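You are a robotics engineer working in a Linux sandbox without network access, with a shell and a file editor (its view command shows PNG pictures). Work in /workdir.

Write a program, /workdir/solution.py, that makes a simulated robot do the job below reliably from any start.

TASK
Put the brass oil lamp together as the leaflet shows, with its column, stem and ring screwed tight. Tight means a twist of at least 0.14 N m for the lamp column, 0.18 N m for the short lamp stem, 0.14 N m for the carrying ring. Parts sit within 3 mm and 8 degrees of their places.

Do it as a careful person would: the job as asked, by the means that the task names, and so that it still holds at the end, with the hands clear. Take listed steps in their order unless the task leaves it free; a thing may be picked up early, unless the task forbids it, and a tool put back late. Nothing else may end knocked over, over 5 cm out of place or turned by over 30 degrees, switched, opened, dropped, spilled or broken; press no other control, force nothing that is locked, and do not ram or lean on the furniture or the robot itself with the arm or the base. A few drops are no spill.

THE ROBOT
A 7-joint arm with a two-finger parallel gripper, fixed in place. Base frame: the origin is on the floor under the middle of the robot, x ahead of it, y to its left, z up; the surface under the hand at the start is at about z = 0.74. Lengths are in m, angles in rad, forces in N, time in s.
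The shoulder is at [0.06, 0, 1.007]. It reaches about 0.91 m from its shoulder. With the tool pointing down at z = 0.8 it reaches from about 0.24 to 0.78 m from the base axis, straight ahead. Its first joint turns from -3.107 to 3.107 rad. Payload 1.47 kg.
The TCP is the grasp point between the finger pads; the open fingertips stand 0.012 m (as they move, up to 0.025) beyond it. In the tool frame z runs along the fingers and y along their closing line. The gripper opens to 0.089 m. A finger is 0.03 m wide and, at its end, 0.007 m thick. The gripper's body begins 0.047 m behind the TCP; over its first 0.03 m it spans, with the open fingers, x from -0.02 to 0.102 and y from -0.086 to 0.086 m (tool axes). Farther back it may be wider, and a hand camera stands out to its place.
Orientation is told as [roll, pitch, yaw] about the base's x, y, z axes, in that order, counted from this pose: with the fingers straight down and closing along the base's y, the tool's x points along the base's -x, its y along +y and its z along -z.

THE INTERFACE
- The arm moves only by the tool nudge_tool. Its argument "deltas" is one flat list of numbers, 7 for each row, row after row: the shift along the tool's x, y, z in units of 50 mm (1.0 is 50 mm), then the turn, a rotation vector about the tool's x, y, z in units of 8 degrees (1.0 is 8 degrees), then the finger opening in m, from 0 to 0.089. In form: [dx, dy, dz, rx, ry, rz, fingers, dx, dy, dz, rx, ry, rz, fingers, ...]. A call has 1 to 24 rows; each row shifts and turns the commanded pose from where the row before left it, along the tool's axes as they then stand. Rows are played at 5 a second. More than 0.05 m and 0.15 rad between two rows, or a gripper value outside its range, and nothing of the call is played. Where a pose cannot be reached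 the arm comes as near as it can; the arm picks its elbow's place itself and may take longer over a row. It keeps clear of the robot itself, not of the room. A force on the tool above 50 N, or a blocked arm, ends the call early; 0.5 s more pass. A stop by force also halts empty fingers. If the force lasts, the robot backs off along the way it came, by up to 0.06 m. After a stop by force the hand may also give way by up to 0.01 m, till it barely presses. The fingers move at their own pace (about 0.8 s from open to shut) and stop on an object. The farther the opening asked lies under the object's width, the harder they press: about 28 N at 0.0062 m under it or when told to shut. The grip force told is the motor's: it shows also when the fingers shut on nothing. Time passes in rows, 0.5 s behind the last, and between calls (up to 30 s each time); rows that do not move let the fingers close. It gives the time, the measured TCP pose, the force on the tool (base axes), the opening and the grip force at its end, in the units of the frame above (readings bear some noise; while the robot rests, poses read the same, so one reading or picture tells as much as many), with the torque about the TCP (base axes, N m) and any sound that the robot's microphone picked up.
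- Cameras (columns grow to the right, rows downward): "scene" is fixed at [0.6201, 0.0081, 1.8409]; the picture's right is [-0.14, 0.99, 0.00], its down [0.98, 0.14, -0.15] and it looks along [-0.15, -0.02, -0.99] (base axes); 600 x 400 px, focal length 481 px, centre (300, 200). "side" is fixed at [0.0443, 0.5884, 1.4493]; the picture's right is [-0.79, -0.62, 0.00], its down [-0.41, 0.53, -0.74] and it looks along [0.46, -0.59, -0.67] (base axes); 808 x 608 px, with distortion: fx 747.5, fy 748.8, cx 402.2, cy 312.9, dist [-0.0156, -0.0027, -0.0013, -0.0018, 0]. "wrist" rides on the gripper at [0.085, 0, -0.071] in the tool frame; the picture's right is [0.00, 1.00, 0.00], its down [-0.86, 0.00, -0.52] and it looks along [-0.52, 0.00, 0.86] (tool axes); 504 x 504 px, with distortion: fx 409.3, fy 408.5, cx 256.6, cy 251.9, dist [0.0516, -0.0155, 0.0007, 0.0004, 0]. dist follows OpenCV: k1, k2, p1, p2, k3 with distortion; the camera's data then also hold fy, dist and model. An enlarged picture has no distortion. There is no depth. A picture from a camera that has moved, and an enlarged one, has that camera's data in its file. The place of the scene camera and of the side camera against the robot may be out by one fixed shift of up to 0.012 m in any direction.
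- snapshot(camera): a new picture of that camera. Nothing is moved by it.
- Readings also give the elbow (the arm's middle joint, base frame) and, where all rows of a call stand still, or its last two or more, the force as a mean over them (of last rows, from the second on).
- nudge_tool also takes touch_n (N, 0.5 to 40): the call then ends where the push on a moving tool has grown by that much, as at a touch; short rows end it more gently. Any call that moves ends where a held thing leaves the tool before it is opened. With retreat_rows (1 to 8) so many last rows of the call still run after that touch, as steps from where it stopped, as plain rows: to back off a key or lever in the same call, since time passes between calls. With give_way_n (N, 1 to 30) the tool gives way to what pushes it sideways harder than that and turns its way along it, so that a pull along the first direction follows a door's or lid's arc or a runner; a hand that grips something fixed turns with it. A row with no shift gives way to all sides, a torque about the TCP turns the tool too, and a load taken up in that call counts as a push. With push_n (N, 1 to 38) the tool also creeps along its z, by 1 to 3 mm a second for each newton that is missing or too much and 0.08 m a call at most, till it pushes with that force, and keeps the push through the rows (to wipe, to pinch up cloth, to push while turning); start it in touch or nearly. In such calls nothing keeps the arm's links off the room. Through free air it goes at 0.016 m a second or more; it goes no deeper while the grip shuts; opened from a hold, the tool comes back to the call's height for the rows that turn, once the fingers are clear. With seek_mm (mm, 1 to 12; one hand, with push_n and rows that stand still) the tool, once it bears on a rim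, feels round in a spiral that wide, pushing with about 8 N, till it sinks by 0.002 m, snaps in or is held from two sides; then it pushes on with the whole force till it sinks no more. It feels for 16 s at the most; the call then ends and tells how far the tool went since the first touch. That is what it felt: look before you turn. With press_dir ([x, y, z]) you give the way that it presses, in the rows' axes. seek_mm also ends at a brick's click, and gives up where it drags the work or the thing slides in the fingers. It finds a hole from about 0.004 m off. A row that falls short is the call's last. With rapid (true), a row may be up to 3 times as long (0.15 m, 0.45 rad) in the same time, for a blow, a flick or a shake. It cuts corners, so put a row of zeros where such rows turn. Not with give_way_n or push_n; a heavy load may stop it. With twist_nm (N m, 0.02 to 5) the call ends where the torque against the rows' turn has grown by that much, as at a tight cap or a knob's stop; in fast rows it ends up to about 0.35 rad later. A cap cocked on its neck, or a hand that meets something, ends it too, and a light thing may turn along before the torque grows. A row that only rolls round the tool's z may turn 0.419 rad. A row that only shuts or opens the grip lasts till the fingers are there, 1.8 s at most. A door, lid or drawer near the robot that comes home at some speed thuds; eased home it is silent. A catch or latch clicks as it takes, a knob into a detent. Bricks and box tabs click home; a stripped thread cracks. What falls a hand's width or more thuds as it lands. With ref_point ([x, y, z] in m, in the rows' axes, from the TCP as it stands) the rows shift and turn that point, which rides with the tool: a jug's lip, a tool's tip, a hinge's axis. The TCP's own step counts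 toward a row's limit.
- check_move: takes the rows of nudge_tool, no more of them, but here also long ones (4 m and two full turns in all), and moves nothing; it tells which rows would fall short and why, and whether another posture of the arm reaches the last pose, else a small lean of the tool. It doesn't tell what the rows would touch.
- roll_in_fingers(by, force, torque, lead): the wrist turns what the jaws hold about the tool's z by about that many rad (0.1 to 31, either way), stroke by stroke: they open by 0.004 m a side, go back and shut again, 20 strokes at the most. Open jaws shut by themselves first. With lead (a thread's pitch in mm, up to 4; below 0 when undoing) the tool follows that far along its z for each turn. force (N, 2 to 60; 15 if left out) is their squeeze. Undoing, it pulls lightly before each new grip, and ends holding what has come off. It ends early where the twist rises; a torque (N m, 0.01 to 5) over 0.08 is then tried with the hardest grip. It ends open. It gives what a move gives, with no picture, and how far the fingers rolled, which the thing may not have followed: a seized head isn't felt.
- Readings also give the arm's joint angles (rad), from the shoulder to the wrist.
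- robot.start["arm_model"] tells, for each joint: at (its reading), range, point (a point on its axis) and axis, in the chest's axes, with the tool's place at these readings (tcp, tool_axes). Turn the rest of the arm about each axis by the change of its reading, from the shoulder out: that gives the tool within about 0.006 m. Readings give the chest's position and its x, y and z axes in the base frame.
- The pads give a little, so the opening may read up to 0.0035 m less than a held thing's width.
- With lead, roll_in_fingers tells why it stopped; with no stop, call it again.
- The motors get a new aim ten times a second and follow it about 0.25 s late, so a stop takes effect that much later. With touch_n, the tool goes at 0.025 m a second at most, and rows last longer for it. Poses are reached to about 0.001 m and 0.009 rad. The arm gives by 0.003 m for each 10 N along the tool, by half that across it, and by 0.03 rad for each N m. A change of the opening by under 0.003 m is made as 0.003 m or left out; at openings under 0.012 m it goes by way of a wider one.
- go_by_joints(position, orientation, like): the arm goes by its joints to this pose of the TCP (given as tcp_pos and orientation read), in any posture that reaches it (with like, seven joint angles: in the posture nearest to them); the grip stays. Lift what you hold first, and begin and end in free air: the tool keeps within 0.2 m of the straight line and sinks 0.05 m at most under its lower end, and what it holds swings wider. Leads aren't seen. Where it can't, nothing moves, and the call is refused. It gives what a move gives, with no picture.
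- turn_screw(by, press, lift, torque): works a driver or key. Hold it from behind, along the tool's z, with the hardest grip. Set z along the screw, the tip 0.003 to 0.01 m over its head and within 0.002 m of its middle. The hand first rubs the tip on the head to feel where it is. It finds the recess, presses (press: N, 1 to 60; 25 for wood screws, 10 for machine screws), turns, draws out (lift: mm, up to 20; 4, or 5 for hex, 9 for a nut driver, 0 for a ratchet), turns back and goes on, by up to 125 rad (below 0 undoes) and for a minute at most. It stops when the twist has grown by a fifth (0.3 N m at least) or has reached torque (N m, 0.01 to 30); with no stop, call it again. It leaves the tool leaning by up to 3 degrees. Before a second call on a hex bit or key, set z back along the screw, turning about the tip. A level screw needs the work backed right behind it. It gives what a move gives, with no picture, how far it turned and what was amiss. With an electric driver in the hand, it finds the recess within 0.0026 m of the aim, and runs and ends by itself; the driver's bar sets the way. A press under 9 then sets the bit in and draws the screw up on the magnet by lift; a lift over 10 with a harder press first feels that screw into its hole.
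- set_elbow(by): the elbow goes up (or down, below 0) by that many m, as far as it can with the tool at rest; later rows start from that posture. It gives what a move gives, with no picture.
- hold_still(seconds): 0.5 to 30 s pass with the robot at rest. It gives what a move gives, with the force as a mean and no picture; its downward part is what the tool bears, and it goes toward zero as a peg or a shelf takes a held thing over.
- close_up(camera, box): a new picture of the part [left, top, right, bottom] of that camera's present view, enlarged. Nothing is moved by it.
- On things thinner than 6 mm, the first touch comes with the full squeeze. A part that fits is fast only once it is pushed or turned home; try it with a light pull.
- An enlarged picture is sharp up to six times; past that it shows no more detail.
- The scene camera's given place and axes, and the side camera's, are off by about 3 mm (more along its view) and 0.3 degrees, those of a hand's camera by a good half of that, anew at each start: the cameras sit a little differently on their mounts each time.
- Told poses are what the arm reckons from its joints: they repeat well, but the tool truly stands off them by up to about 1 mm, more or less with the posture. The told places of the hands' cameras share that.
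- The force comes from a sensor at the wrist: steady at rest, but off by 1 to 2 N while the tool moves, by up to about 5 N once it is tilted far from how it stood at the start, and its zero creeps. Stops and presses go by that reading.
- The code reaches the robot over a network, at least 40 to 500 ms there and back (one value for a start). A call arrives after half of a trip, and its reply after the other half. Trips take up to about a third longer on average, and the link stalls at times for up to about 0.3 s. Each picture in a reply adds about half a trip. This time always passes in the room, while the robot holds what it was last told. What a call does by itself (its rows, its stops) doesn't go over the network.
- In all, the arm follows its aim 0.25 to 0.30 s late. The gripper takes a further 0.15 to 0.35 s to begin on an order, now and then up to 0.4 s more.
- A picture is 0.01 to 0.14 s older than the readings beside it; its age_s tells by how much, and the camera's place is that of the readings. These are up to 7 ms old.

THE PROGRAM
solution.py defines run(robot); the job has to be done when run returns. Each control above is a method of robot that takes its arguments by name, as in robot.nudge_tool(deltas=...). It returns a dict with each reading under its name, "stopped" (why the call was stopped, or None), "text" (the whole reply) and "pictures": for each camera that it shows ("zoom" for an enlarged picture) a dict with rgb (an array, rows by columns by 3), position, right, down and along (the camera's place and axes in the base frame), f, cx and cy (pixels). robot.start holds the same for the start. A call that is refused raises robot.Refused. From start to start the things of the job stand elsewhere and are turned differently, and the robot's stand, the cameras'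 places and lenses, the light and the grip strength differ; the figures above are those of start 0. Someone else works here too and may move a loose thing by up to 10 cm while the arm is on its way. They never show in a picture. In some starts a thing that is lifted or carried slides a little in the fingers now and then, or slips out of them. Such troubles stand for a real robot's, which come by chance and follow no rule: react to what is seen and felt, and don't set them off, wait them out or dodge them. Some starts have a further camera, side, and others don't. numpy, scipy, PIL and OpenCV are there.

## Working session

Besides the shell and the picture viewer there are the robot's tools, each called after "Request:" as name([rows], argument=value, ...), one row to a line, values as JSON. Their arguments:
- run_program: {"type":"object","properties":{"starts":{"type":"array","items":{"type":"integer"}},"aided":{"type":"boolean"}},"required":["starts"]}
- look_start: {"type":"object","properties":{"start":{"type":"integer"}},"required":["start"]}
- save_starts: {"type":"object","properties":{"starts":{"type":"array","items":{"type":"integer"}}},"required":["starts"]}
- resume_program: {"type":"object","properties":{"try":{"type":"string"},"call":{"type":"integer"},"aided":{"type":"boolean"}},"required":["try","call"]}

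Start 0 reads:
time_s: 0.0
tcp_pos: [0.4956, 0.03, 0.9874]
orientation: [0.0, 0.0, -0.002]
ft_force: [0.0, 0.0, 0.0]
wrist_torque: [0.0, 0.0, 0.0]
grip_width: 0.0887
grip_force: 0.0
joint angles: [1.6, -0.641, -1.262, 2.077, -0.625, 1.34, -2.569]
elbow: [0.1149, -0.161, 1.2519]
chest position: [0.0001, -0.0001, 1.0069]
chest axes: [[1.0, -0.0004, 0.0], [0.0004, 1.0, 0.0], [0.0, 0.0, 1.0]]
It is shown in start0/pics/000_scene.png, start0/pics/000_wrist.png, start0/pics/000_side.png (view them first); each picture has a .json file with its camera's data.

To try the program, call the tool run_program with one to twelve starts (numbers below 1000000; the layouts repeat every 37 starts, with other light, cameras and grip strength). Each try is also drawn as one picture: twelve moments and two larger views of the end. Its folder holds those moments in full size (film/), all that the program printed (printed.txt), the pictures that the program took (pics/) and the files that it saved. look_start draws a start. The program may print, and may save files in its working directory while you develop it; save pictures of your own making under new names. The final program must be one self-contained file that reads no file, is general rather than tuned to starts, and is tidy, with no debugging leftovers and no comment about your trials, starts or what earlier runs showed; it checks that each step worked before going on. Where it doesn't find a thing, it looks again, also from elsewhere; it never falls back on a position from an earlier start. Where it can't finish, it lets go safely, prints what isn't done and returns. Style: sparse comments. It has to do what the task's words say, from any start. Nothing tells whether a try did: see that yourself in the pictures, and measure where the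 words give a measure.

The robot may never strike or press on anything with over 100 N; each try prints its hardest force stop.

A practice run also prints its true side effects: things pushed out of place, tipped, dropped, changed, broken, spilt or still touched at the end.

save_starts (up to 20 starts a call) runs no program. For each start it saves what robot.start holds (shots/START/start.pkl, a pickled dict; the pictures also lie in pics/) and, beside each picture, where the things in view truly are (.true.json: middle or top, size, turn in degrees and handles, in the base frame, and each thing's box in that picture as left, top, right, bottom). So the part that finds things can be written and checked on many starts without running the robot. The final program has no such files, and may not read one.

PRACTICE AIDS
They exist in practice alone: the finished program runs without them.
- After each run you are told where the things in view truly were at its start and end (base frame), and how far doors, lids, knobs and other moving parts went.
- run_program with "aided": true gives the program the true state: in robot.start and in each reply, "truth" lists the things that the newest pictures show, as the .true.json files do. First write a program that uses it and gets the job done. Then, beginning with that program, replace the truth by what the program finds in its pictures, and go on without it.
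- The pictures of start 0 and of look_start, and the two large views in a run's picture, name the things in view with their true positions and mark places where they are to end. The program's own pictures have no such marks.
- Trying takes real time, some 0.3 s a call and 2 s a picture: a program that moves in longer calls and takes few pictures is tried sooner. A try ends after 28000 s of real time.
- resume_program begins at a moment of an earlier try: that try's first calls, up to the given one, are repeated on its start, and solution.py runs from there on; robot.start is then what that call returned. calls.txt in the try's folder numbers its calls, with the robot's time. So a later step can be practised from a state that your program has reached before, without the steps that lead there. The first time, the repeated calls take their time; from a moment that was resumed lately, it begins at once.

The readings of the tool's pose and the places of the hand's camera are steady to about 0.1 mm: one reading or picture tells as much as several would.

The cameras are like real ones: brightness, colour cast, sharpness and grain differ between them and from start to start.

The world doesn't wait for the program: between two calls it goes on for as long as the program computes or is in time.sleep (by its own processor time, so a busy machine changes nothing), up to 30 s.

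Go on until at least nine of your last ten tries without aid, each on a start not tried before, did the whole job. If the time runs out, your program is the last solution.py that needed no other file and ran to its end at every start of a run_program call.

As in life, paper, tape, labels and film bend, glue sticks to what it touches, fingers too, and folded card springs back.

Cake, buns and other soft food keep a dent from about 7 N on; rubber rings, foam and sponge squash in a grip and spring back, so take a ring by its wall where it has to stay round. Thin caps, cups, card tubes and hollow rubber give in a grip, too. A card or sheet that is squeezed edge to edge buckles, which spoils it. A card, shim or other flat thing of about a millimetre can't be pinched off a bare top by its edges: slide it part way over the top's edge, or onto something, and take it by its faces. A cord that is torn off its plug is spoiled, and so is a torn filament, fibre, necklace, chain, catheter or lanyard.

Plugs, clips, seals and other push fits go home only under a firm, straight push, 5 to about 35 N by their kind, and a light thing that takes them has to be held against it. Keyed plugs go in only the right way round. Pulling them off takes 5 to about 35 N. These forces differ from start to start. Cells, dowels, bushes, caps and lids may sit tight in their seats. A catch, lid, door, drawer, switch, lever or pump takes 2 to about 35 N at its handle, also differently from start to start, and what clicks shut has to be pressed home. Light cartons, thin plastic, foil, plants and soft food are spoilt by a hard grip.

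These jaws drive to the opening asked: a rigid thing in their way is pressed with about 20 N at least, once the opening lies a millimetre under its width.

```bash
cd /workdir; ls -laR . | head -50; cat start0/pics/*.json; nproc; free -g; python3 -c "import numpy, scipy, cv2, PIL; print(numpy.__version__, scipy.__version__, cv2.__version__, PIL.__version__)"; python3 --version
```

```text
.:
total 16
drwxr-xr-x  4 agent agent 4096 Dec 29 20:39 .
drwxr-xr-x 22 root  root  4096 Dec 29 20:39 ..
drwxr-xr-x  2 agent agent 4096 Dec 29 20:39 pics
drwxr-xr-x  3 agent agent 4096 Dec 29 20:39 start0

./pics:
total 8
drwxr-xr-x 2 agent agent 4096 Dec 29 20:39 .
drwxr-xr-x 4 agent agent 4096 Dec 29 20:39 ..

./start0:
total 12
drwxr-xr-x 3 agent agent 4096 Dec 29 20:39 .
drwxr-xr-x 4 agent agent 4096 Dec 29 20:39 ..
drwxr-xr-x 2 agent agent 4096 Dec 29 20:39 pics

./start0/pics:
total 1512
drwxr-xr-x 2 agent agent   4096 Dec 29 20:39 .
drwxr-xr-x 3 agent agent   4096 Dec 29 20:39 ..
-rw-r--r-- 1 agent agent    198 Jan  1  1970 000_scene.json
-rw-r--r-- 1 agent agent 330596 Jan  1  1970 000_scene.png
-rw-r--r-- 1 agent agent    279 Jan  1  1970 000_side.json
-rw-r--r-- 1 agent agent 799029 Jan  1  1970 000_side.png
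-rw-r--r-- 1 agent agent    274 Jan  1  1970 000_wrist.json
-rw-r--r-- 1 agent agent 389760 Jan  1  1970 000_wrist.png
{"position": [0.6201, 0.0081, 1.8409], "right": [-0.1367, 0.9906, 0.0], "down": [0.9798, 0.1352, -0.1473], "along": [-0.1459, -0.0201, -0.9891], "f": 480.9, "cx": 300.0, "cy": 200.0, "age_s": 0.108}{"position": [0.0443, 0.5884, 1.4493], "right": [-0.7882, -0.6155, 0.0], "down": [-0.4121, 0.5278, -0.7427], "along": [0.4571, -0.5854, -0.6696], "f": 747.5, "cx": 402.2, "cy": 312.9, "fy": 748.8, "dist": [-0.0156, -0.0027, -0.0013, -0.0018, 0], "model": "radial", "age_s": 0.09}{"position": [0.4093, 0.0295, 1.0593], "right": [0.0003, 1.0, -0.0012], "down": [0.8564, 0.0003, 0.5162], "along": [0.5162, -0.0012, -0.8564], "f": 409.3, "cx": 256.6, "cy": 251.9, "fy": 408.5, "dist": [0.0516, -0.0155, 0.0007, 0.0004, 0], "model": "radial", "age_s": 0.094}2
               total        used        free      shared  buff/cache   available
Mem:               3           0           3           0           0           3
Swap:              0           0           0
2.3.5 1.16.1 4.12.0 12.3.0
Python 3.13.15
```

View /workdir/start0/pics/000_scene.png

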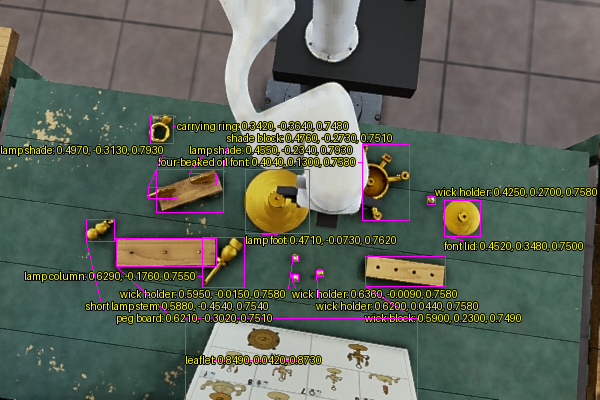

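View /workdir/start0/pics/000_wrist.png

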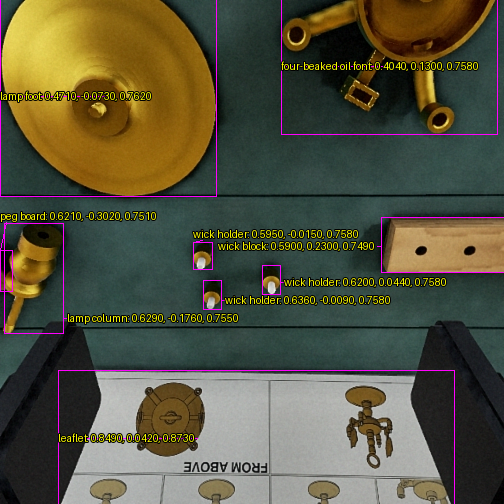

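View /workdir/start0/pics/000_side.png

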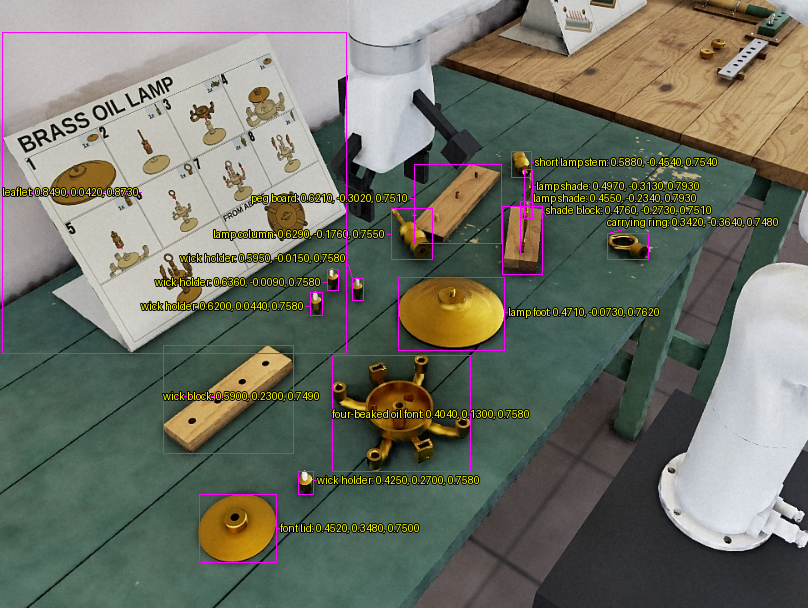

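Request:
save_starts(starts=[0,1,2,3,4,5,6,7,8,9,10,11,12,13,14,15,16,17,18,19])

```text
shots/0: start.pkl, pics/000_scene.true.json, pics/000_wrist.true.json, pics/000_side.true.json
shots/1: start.pkl, pics/000_scene.true.json, pics/000_wrist.true.json, pics/000_side.true.json
shots/2: start.pkl, pics/000_scene.true.json, pics/000_wrist.true.json, pics/000_side.true.json
shots/3: start.pkl, pics/000_scene.true.json, pics/000_wrist.true.json, pics/000_side.true.json
shots/4: start.pkl, pics/000_scene.true.json, pics/000_wrist.true.json, pics/000_side.true.json
shots/5: start.pkl, pics/000_scene.true.json, pics/000_wrist.true.json, pics/000_side.true.json
shots/6: start.pkl, pics/000_scene.true.json, pics/000_wrist.true.json, pics/000_side.true.json
shots/7: start.pkl, pics/000_scene.true.json, pics/000_wrist.true.json, pics/000_side.true.json
shots/8: start.pkl, pics/000_scene.true.json, pics/000_wrist.true.json, pics/000_side.true.json
shots/9: start.pkl, pics/000_scene.true.json, pics/000_wrist.true.json, pics/000_side.true.json
shots/10: start.pkl, pics/000_scene.true.json, pics/000_wrist.true.json, pics/000_side.true.json
shots/11: start.pkl, pics/000_scene.true.json, pics/000_wrist.true.json, pics/000_side.true.json
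shots/12: start.pkl, pics/000_scene.true.json, pics/000_wrist.true.json, pics/000_side.true.json
shots/13: start.pkl, pics/000_scene.true.json, pics/000_wrist.true.json, pics/000_side.true.json
shots/14: start.pkl, pics/000_scene.true.json, pics/000_wrist.true.json, pics/000_side.true.json
shots/15: start.pkl, pics/000_scene.true.json, pics/000_wrist.true.json, pics/000_side.true.json
shots/16: start.pkl, pics/000_scene.true.json, pics/000_wrist.true.json, pics/000_side.true.json
shots/17: start.pkl, pics/000_scene.true.json, pics/000_wrist.true.json, pics/000_side.true.json
shots/18: start.pkl, pics/000_scene.true.json, pics/000_wrist.true.json, pics/000_side.true.json
shots/19: start.pkl, pics/000_scene.true.json, pics/000_wrist.true.json, pics/000_side.true.json
```

```bash
cd /workdir; cat > solution.py <<'E'
import numpy as np, pickle
def run(robot):
    s=robot.start
    for k,v in s.items():
        if k!='pictures': print(k, v)
    print({k:list(v.keys()) for k,v in s['pictures'].items()})
    print([m for m in dir(robot) if not m.startswith('__')])
    r=robot.close_up(camera='side', box=[0,30,350,355])
    print(r['text'])
    r=robot.close_up(camera='side', box=[0,100,180,280])
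    r=robot.close_up(camera='side', box=[160,50,340,230])
    r=robot.close_up(camera='side', box=[90,190,270,360])
    r=robot.close_up(camera='side', box=[320,340,480,480])
    r=robot.close_up(camera='side', box=[380,140,660,360])
E
```

```text
(no output)
```

Request:
run_program(starts=[0], aided=true)

```text
start 0: the program ran to its end; ended at 1 s after 6 calls; force stops 0; side effects: none; picture: runs/002_start0/film.png
truly, at the start (base frame, m): lamp foot middle [0.471, -0.073, 0.762], turned -82.0 degrees; four-beaked oil font middle [0.404, 0.13, 0.758], turned 153.0 degrees; wick holder middle [0.425, 0.27, 0.758], turned -57.0 degrees; wick holder middle [0.636, -0.009, 0.758], turned 161.0 degrees; wick holder middle [0.62, 0.044, 0.758], turned 42.0 degrees; wick holder middle [0.595, -0.015, 0.758], turned -99.0 degrees; font lid middle [0.452, 0.348, 0.75], turned -162.0 degrees; lamp shade middle [0.455, -0.234, 0.793], turned -62.0 degrees; lamp shade middle [0.497, -0.313, 0.793], turned -62.0 degrees; lamp column middle [0.629, -0.176, 0.755], turned 49.0 degrees; short lamp stem middle [0.588, -0.454, 0.754], turned -133.0 degrees; carrying ring middle [0.342, -0.364, 0.748], turned 68.0 degrees; wick block middle [0.59, 0.23, 0.749], turned -90.0 degrees; leaflet middle [0.849, 0.042, 0.873], turned -91.0 degrees; shade block middle [0.476, -0.273, 0.751], turned -62.0 degrees; peg board middle [0.621, -0.302, 0.751], turned -82.0 degrees
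truly, at the end (base frame, m): lamp foot middle [0.471, -0.073, 0.762], turned -82.0 degrees; four-beaked oil font middle [0.404, 0.13, 0.758], turned 153.0 degrees; wick holder middle [0.425, 0.27, 0.758], turned -57.0 degrees; wick holder middle [0.636, -0.009, 0.758], turned 161.0 degrees; wick holder middle [0.62, 0.044, 0.758], turned 42.0 degrees; wick holder middle [0.595, -0.015, 0.758], turned -99.0 degrees; font lid middle [0.452, 0.348, 0.75], turned -162.0 degrees; lamp shade middle [0.455, -0.234, 0.793], turned -62.0 degrees; lamp shade middle [0.497, -0.313, 0.793], turned -62.0 degrees; lamp column middle [0.629, -0.176, 0.755], turned 49.0 degrees; short lamp stem middle [0.588, -0.454, 0.754], turned -133.0 degrees; carrying ring middle [0.342, -0.364, 0.748], turned 68.0 degrees; wick block middle [0.59, 0.23, 0.749], turned -90.0 degrees; leaflet middle [0.849, 0.042, 0.873], turned -91.0 degrees; shade block middle [0.476, -0.273, 0.751], turned -62.0 degrees; peg board middle [0.621, -0.302, 0.751], turned -82.0 degrees
2.0, 'tilt': 0, 'foot_top_z': [0.74, 0.76]}, {'name': 'lamp shade', 'centre': [0.455, -0.234, 0.793], 'size': [0.056, 0.005, 0.095], 'yaw': -62.0, 'tilt': 0, 'foot_top_z': [0.746, 0.841]}, {'name': 'lamp shade', 'centre': [0.497, -0.313, 0.793], 'size': [0.056, 0.005, 0.095], 'yaw': -62.0, 'tilt': 0, 'foot_top_z': [0.746, 0.841]}, {'name': 'lamp column', 'centre': [0.629, -0.176, 0.755], 'size': [0.035, 0.035, 0.126], 'yaw': 49.0, 'tilt': 93, 'foot_top_z': [0.731, 0.78]}, {'name': 'short lamp stem', 'centre': [0.588, -0.454, 0.754], 'size': [0.027, 0.027, 0.062], 'yaw': -133.0, 'tilt': 88, 'foot_top_z': [0.735, 0.773]}, {'name': 'carrying ring', 'centre': [0.342, -0.364, 0.748], 'size': [0.05, 0.022, 0.067], 'yaw': 68.0, 'tilt':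 99, 'foot_top_z': [0.732, 0.764]}, {'name': 'wick block', 'centre': [0.59, 0.23, 0.749], 'size': [0.17, 0.044, 0.019], 'yaw': -90.0, 'tilt': 0, 'foot_top_z': [0.74, 0.759]}, {'name': 'leaflet', 'centre': [0.849, 0.042, 0.873], 'size': [0.42, 0.193, 0.265], 'yaw': -91.0, 'tilt': 0, 'foot_top_z': [0.74, 1.005]}, {'name': 'shade block', 'centre': [0.476, -0.273, 0.751], 'size': [0.14, 0.05, 0.022], 'yaw': -62.0, 'tilt': 0, 'foot_top_z': [0.74, 0.762]}, {'name': 'peg board', 'centre': [0.621, -0.302, 0.751], 'size': [0.22, 0.06, 0.023], 'yaw': -82.0, 'tilt': 0, 'foot_top_z': [0.74, 0.763]}]
arm_model {'at': [1.59994, -0.64036, -1.26135, 2.07624, -0.62483, 1.34041, -2.56825], 'range': [[-3.05433, 3.05433], [-2.02458, 2.05949], [-3.05433, 3.05433], [-0.05236, 3.15905], [-3.05433, 3.05433], [-1.65806, 3.10669], [-3.05433, 3.05433]], 'point': [[0.06, 0.0, 0.0], [0.06, 0.0, 0.0], [0.0651, -0.175, 0.235], [0.1147, -0.1607, 0.2445], [0.4317, -0.0105, 0.2273], [0.4317, -0.0105, 0.2273], [0.4955, 0.0306, 0.1302]], 'axis': [[0.0, 0.0, 1.0], [-0.9996, -0.0292, 0.0], [0.0175, -0.5972, 0.8019], [-0.3267, 0.7546, 0.5691], [0.8184, 0.5271, -0.229], [-0.5415, 0.8407, -0.0005], [-0.0004, -0.0008, -1.0]], 'slides': [False, False, False, False, False, False, False], 'tcp': [0.4955, 0.0305, -0.0196], 'tool_axes': [[-1.0, 0.001, 0.0004], [0.001, 1.0, -0.0008], [-0.0004, -0.0008, -1.0]]}
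{'scene': ['position', 'right', 'down', 'along', 'f', 'cx', 'cy', 'age_s', 'rgb'], 'wrist': ['position', 'right', 'down', 'along', 'f', 'cx', 'cy', 'fy', 'dist', 'model', 'age_s', 'rgb'], 'side': ['position', 'right', 'down', 'along', 'f', 'cx', 'cy', 'fy', 'dist', 'model', 'age_s', 'rgb']}
['Refused', '_answer', '_n', 'start']
1.87 times; it has an f, cx and cy of its own
```

```bash
cd /workdir; ls -R runs | head -60; cat runs/002_start0/printed.txt | head -c 3000; cat shots/0/pics/000_scene.true.json; cat runs/002_start0/calls.txt
```

```text
runs:
002_start0

runs/002_start0:
calls.txt
film
film.png
pics
printed.txt
solution.py

runs/002_start0/film:
00_0s.png
01_0s.png
02_0s.png
03_0s.png
04_0s.png
05_0s.png
06_1s.png
07_1s.png
08_1s.png
09_1s.png
10_1s.png
11_1s.png

runs/002_start0/pics:
000_scene.json
000_scene.png
000_side.json
000_side.png
000_wrist.json
000_wrist.png
001_zoom.json
001_zoom.png
002_zoom.json
002_zoom.png
003_zoom.json
003_zoom.png
004_zoom.json
004_zoom.png
005_zoom.json
005_zoom.png
006_zoom.json
006_zoom.png
stopped None
text time_s: 0.0
tcp_pos: [0.4956, 0.03, 0.9874]
orientation: [0.0, 0.0, -0.002]
ft_force: [0.0, 0.0, 0.0]
wrist_torque: [0.0, 0.0, 0.0]
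grip_width: 0.0887
grip_force: 0.0
joint angles: [1.6, -0.641, -1.262, 2.077, -0.625, 1.34, -2.569]
elbow: [0.1149, -0.161, 1.2519]
chest position: [0.0001, -0.0001, 1.0069]
chest axes: [[1.0, -0.0004, 0.0], [0.0004, 1.0, 0.0], [0.0, 0.0, 1.0]]
time_s 0.0
tcp_pos [0.4956, 0.03, 0.9874]
orientation [0.0, 0.0, -0.002]
ft_force [0.0, 0.0, 0.0]
wrist_torque [0.0, 0.0, 0.0]
grip_width 0.0887
grip_force 0.0
joint angles [1.6, -0.641, -1.262, 2.077, -0.625, 1.34, -2.569]
elbow [0.1149, -0.161, 1.2519]
chest position [0.0001, -0.0001, 1.0069]
chest axes [[1.0, -0.0004, 0.0], [0.0004, 1.0, 0.0], [0.0, 0.0, 1.0]]
truth [{'name': 'lamp foot', 'centre': [0.471, -0.073, 0.762], 'size': [0.148, 0.148, 0.044], 'yaw': -82.0, 'tilt': 0, 'foot_top_z': [0.74, 0.784]}, {'name': 'four-beaked oil font', 'centre': [0.404, 0.13, 0.758], 'size': [0.144, 0.131, 0.036], 'yaw': 153.0, 'tilt': 0, 'foot_top_z': [0.74, 0.776]}, {'name': 'wick holder', 'centre': [0.425, 0.27, 0.758], 'size': [0.015, 0.015, 0.037], 'yaw': -57.0, 'tilt': 0, 'foot_top_z': [0.74, 0.777]}, {'name': 'wick holder', 'centre': [0.636, -0.009, 0.758], 'size': [0.015, 0.015, 0.037], 'yaw': 161.0, 'tilt': 0, 'foot_top_z': [0.74, 0.777]}, {'name': 'wick holder', 'centre': [0.62, 0.044, 0.758], 'size': [0.015, 0.015, 0.037], 'yaw': 42.0, 'tilt': 0, 'foot_top_z': [0.74, 0.777]}, {'name': 'wick holder', 'centre': [0.595, -0.015, 0.758], 'size': [0.015, 0.015, 0.037], 'yaw': -99.0, 'tilt': 0, 'foot_top_z': [0.74, 0.777]}, {'name': 'font lid', 'centre': [0.452, 0.348, 0.75], 'size': [0.082, 0.082, 0.02], 'yaw': -162.0, 'tilt': 0, 'foot_top_z': [0.74, 0.76]}, {'name': 'lamp shade', 'centre': [0.455, -0.234, 0.793], 'size': [0.056, 0.005, 0.095], 'yaw': -62.0, 'tilt': 0, 'foot_top_z': [0.746, 0.841]}, {'name': 'lamp shade', 'centre': [0.497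, -0.313, 0.793], 'size': [0.056, 0.005, 0.095], 'yaw': -62.0, 'tilt': 0, 'foot_top_z': [0.746, 0.841]}, {'name': 'lamp column', 'centre': [0.629, -0.176, 0.755], 'size': [0.035, 0.035, 0.126], 'yaw': 49.0, 'tilt': 93, 'foot_top_z': [0.731, 0.78]}, {'name': 'short lamp stem', 'centre': [0.588, -0.454, 0.754], 'size': [0.027, 0.027, 0.062], 'yaw': -133.0, 'tilt': 88, 'foot_top_z': [0.735, 0.773]}, {'name': 'carrying ring', 'centre': [0.342, -0.364, 0.748], 'size': [0.05, 0.022, 0.067], 'yaw': 68.0, 'tilt': 99, 'foot_top_z': [0.732, 0.764]}, {'name': 'wick block', 'centre': [0.59, 0.23, 0.749], 'size': [0.17, 0.044, 0.019], 'yaw': -90.0, 'tilt': 0, 'foot_top_z': [0.74, 0.759]}, {'name': 'leaflet', 'centre': [0.849, 0.042, 0.873], 'size': [0.42, 0.193, 0.265], 'yaw': -91.0, 'tilt': 0, 'foot_top_z': [0.74, 1.005]}, {'name': 'shade block', 'centre': [0.476, -0.273, 0.751], 'size': [0.14, 0.05, 0.022], 'yaw': -62.0, 'tilt': 0, 'foot_top_z': [0.74, 0.762]}, {'name': 'peg board', 'centre': [0.621, -0.302, 0.751], 'size': [0.22, 0.06, 0.023{"time_s": 0.0, "things": [{"name": "lamp foot", "centre": [0.471, -0.073, 0.762], "size": [0.148, 0.148, 0.044], "yaw": -82.0, "tilt": 0, "foot_top_z": [0.74, 0.784], "box": [245, 169, 309, 233]}, {"name": "four-beaked oil font", "centre": [0.404, 0.13, 0.758], "size": [0.144, 0.131, 0.036], "yaw": 153.0, "tilt": 0, "foot_top_z": [0.74, 0.776], "box": [362, 144, 409, 220]}, {"name": "wick holder", "centre": [0.425, 0.27, 0.758], "size": [0.015, 0.015, 0.037], "yaw": -57.0, "tilt": 0, "foot_top_z": [0.74, 0.777], "box": [427, 196, 435, 204]}, {"name": "wick holder", "centre": [0.636, -0.009, 0.758], "size": [0.015, 0.015, 0.037], "yaw": 161.0, "tilt": 0, "foot_top_z": [0.74, 0.777], "box": [292, 274, 298, 281]}, {"name": "wick holder", "centre":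 [0.62, 0.044, 0.758], "size": [0.015, 0.015, 0.037], "yaw": 42.0, "tilt": 0, "foot_top_z": [0.74, 0.777], "box": [316, 270, 323, 276]}, {"name": "wick holder", "centre": [0.595, -0.015, 0.758], "size": [0.015, 0.015, 0.037], "yaw": -99.0, "tilt": 0, "foot_top_z": [0.74, 0.777], "box": [292, 255, 298, 261]}, {"name": "font lid", "centre": [0.452, 0.348, 0.75], "size": [0.082, 0.082, 0.02], "yaw": -162.0, "tilt": 0, "foot_top_z": [0.74, 0.76], "box": [444, 200, 480, 236]}, {"name": "lamp shade", "centre": [0.455, -0.234, 0.793], "size": [0.056, 0.005, 0.095], "yaw": -62.0, "tilt": 0, "foot_top_z": [0.746, 0.841], "box": [189, 173, 216, 185]}, {"name": "lamp shade", "centre": [0.497, -0.313, 0.793], "size": [0.056, 0.005, 0.095], "yaw": -62.0, "tilt": 0, "foot_top_z": [0.746, 0.841], "box": [148, 187, 177, 198]}, {"name": "lamp column", "centre": [0.629, -0.176, 0.755], "size": [0.035, 0.035, 0.126], "yaw": 49.0, "tilt": 93, "foot_top_z": [0.731, 0.78], "box": [202, 237, 244, 287]}, {"name": "short lamp stem", "centre": [0.588, -0.454, 0.754], "size": [0.027, 0.027, 0.062], "yaw": -133.0, "tilt": 88, "foot_top_z": [0.735, 0.773], "box": [86, 219, 114, 241]}, {"name": "carrying ring", "centre": [0.342, -0.364, 0.748], "size": [0.05, 0.022, 0.067], "yaw": 68.0, "tilt": 99, "foot_top_z": [0.732, 0.764], "box": [150, 115, 173, 143]}, {"name": "wick block", "centre": [0.59, 0.23, 0.749], "size": [0.17, 0.044, 0.019], "yaw": -90.0, "tilt": 0, "foot_top_z": [0.74, 0.759], "box": [365, 256, 445, 286]}, {"name": "leaflet", "centre": [0.849, 0.042, 0.873], "size": [0.42, 0.193, 0.265], "yaw": -91.0, "tilt": 0, "foot_top_z": [0.74, 1.005], "box": [185, 318, 417, 400]}, {"name": "shade block", "centre": [0.476, -0.273, 0.751], "size": [0.14, 0.05, 0.022], "yaw": -62.0, "tilt": 0, "foot_top_z":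 [0.74, 0.762], "box": [156, 169, 223, 212]}, {"name": "peg board", "centre": [0.621, -0.302, 0.751], "size": [0.22, 0.06, 0.023], "yaw": -82.0, "tilt": 0, "foot_top_z": [0.74, 0.763], "box": [116, 238, 216, 266]}]}1 0.1 s close_up
2 0.2 s close_up
3 0.3 s close_up
4 0.4 s close_up
5 0.5 s close_up
6 0.6 s close_up
```

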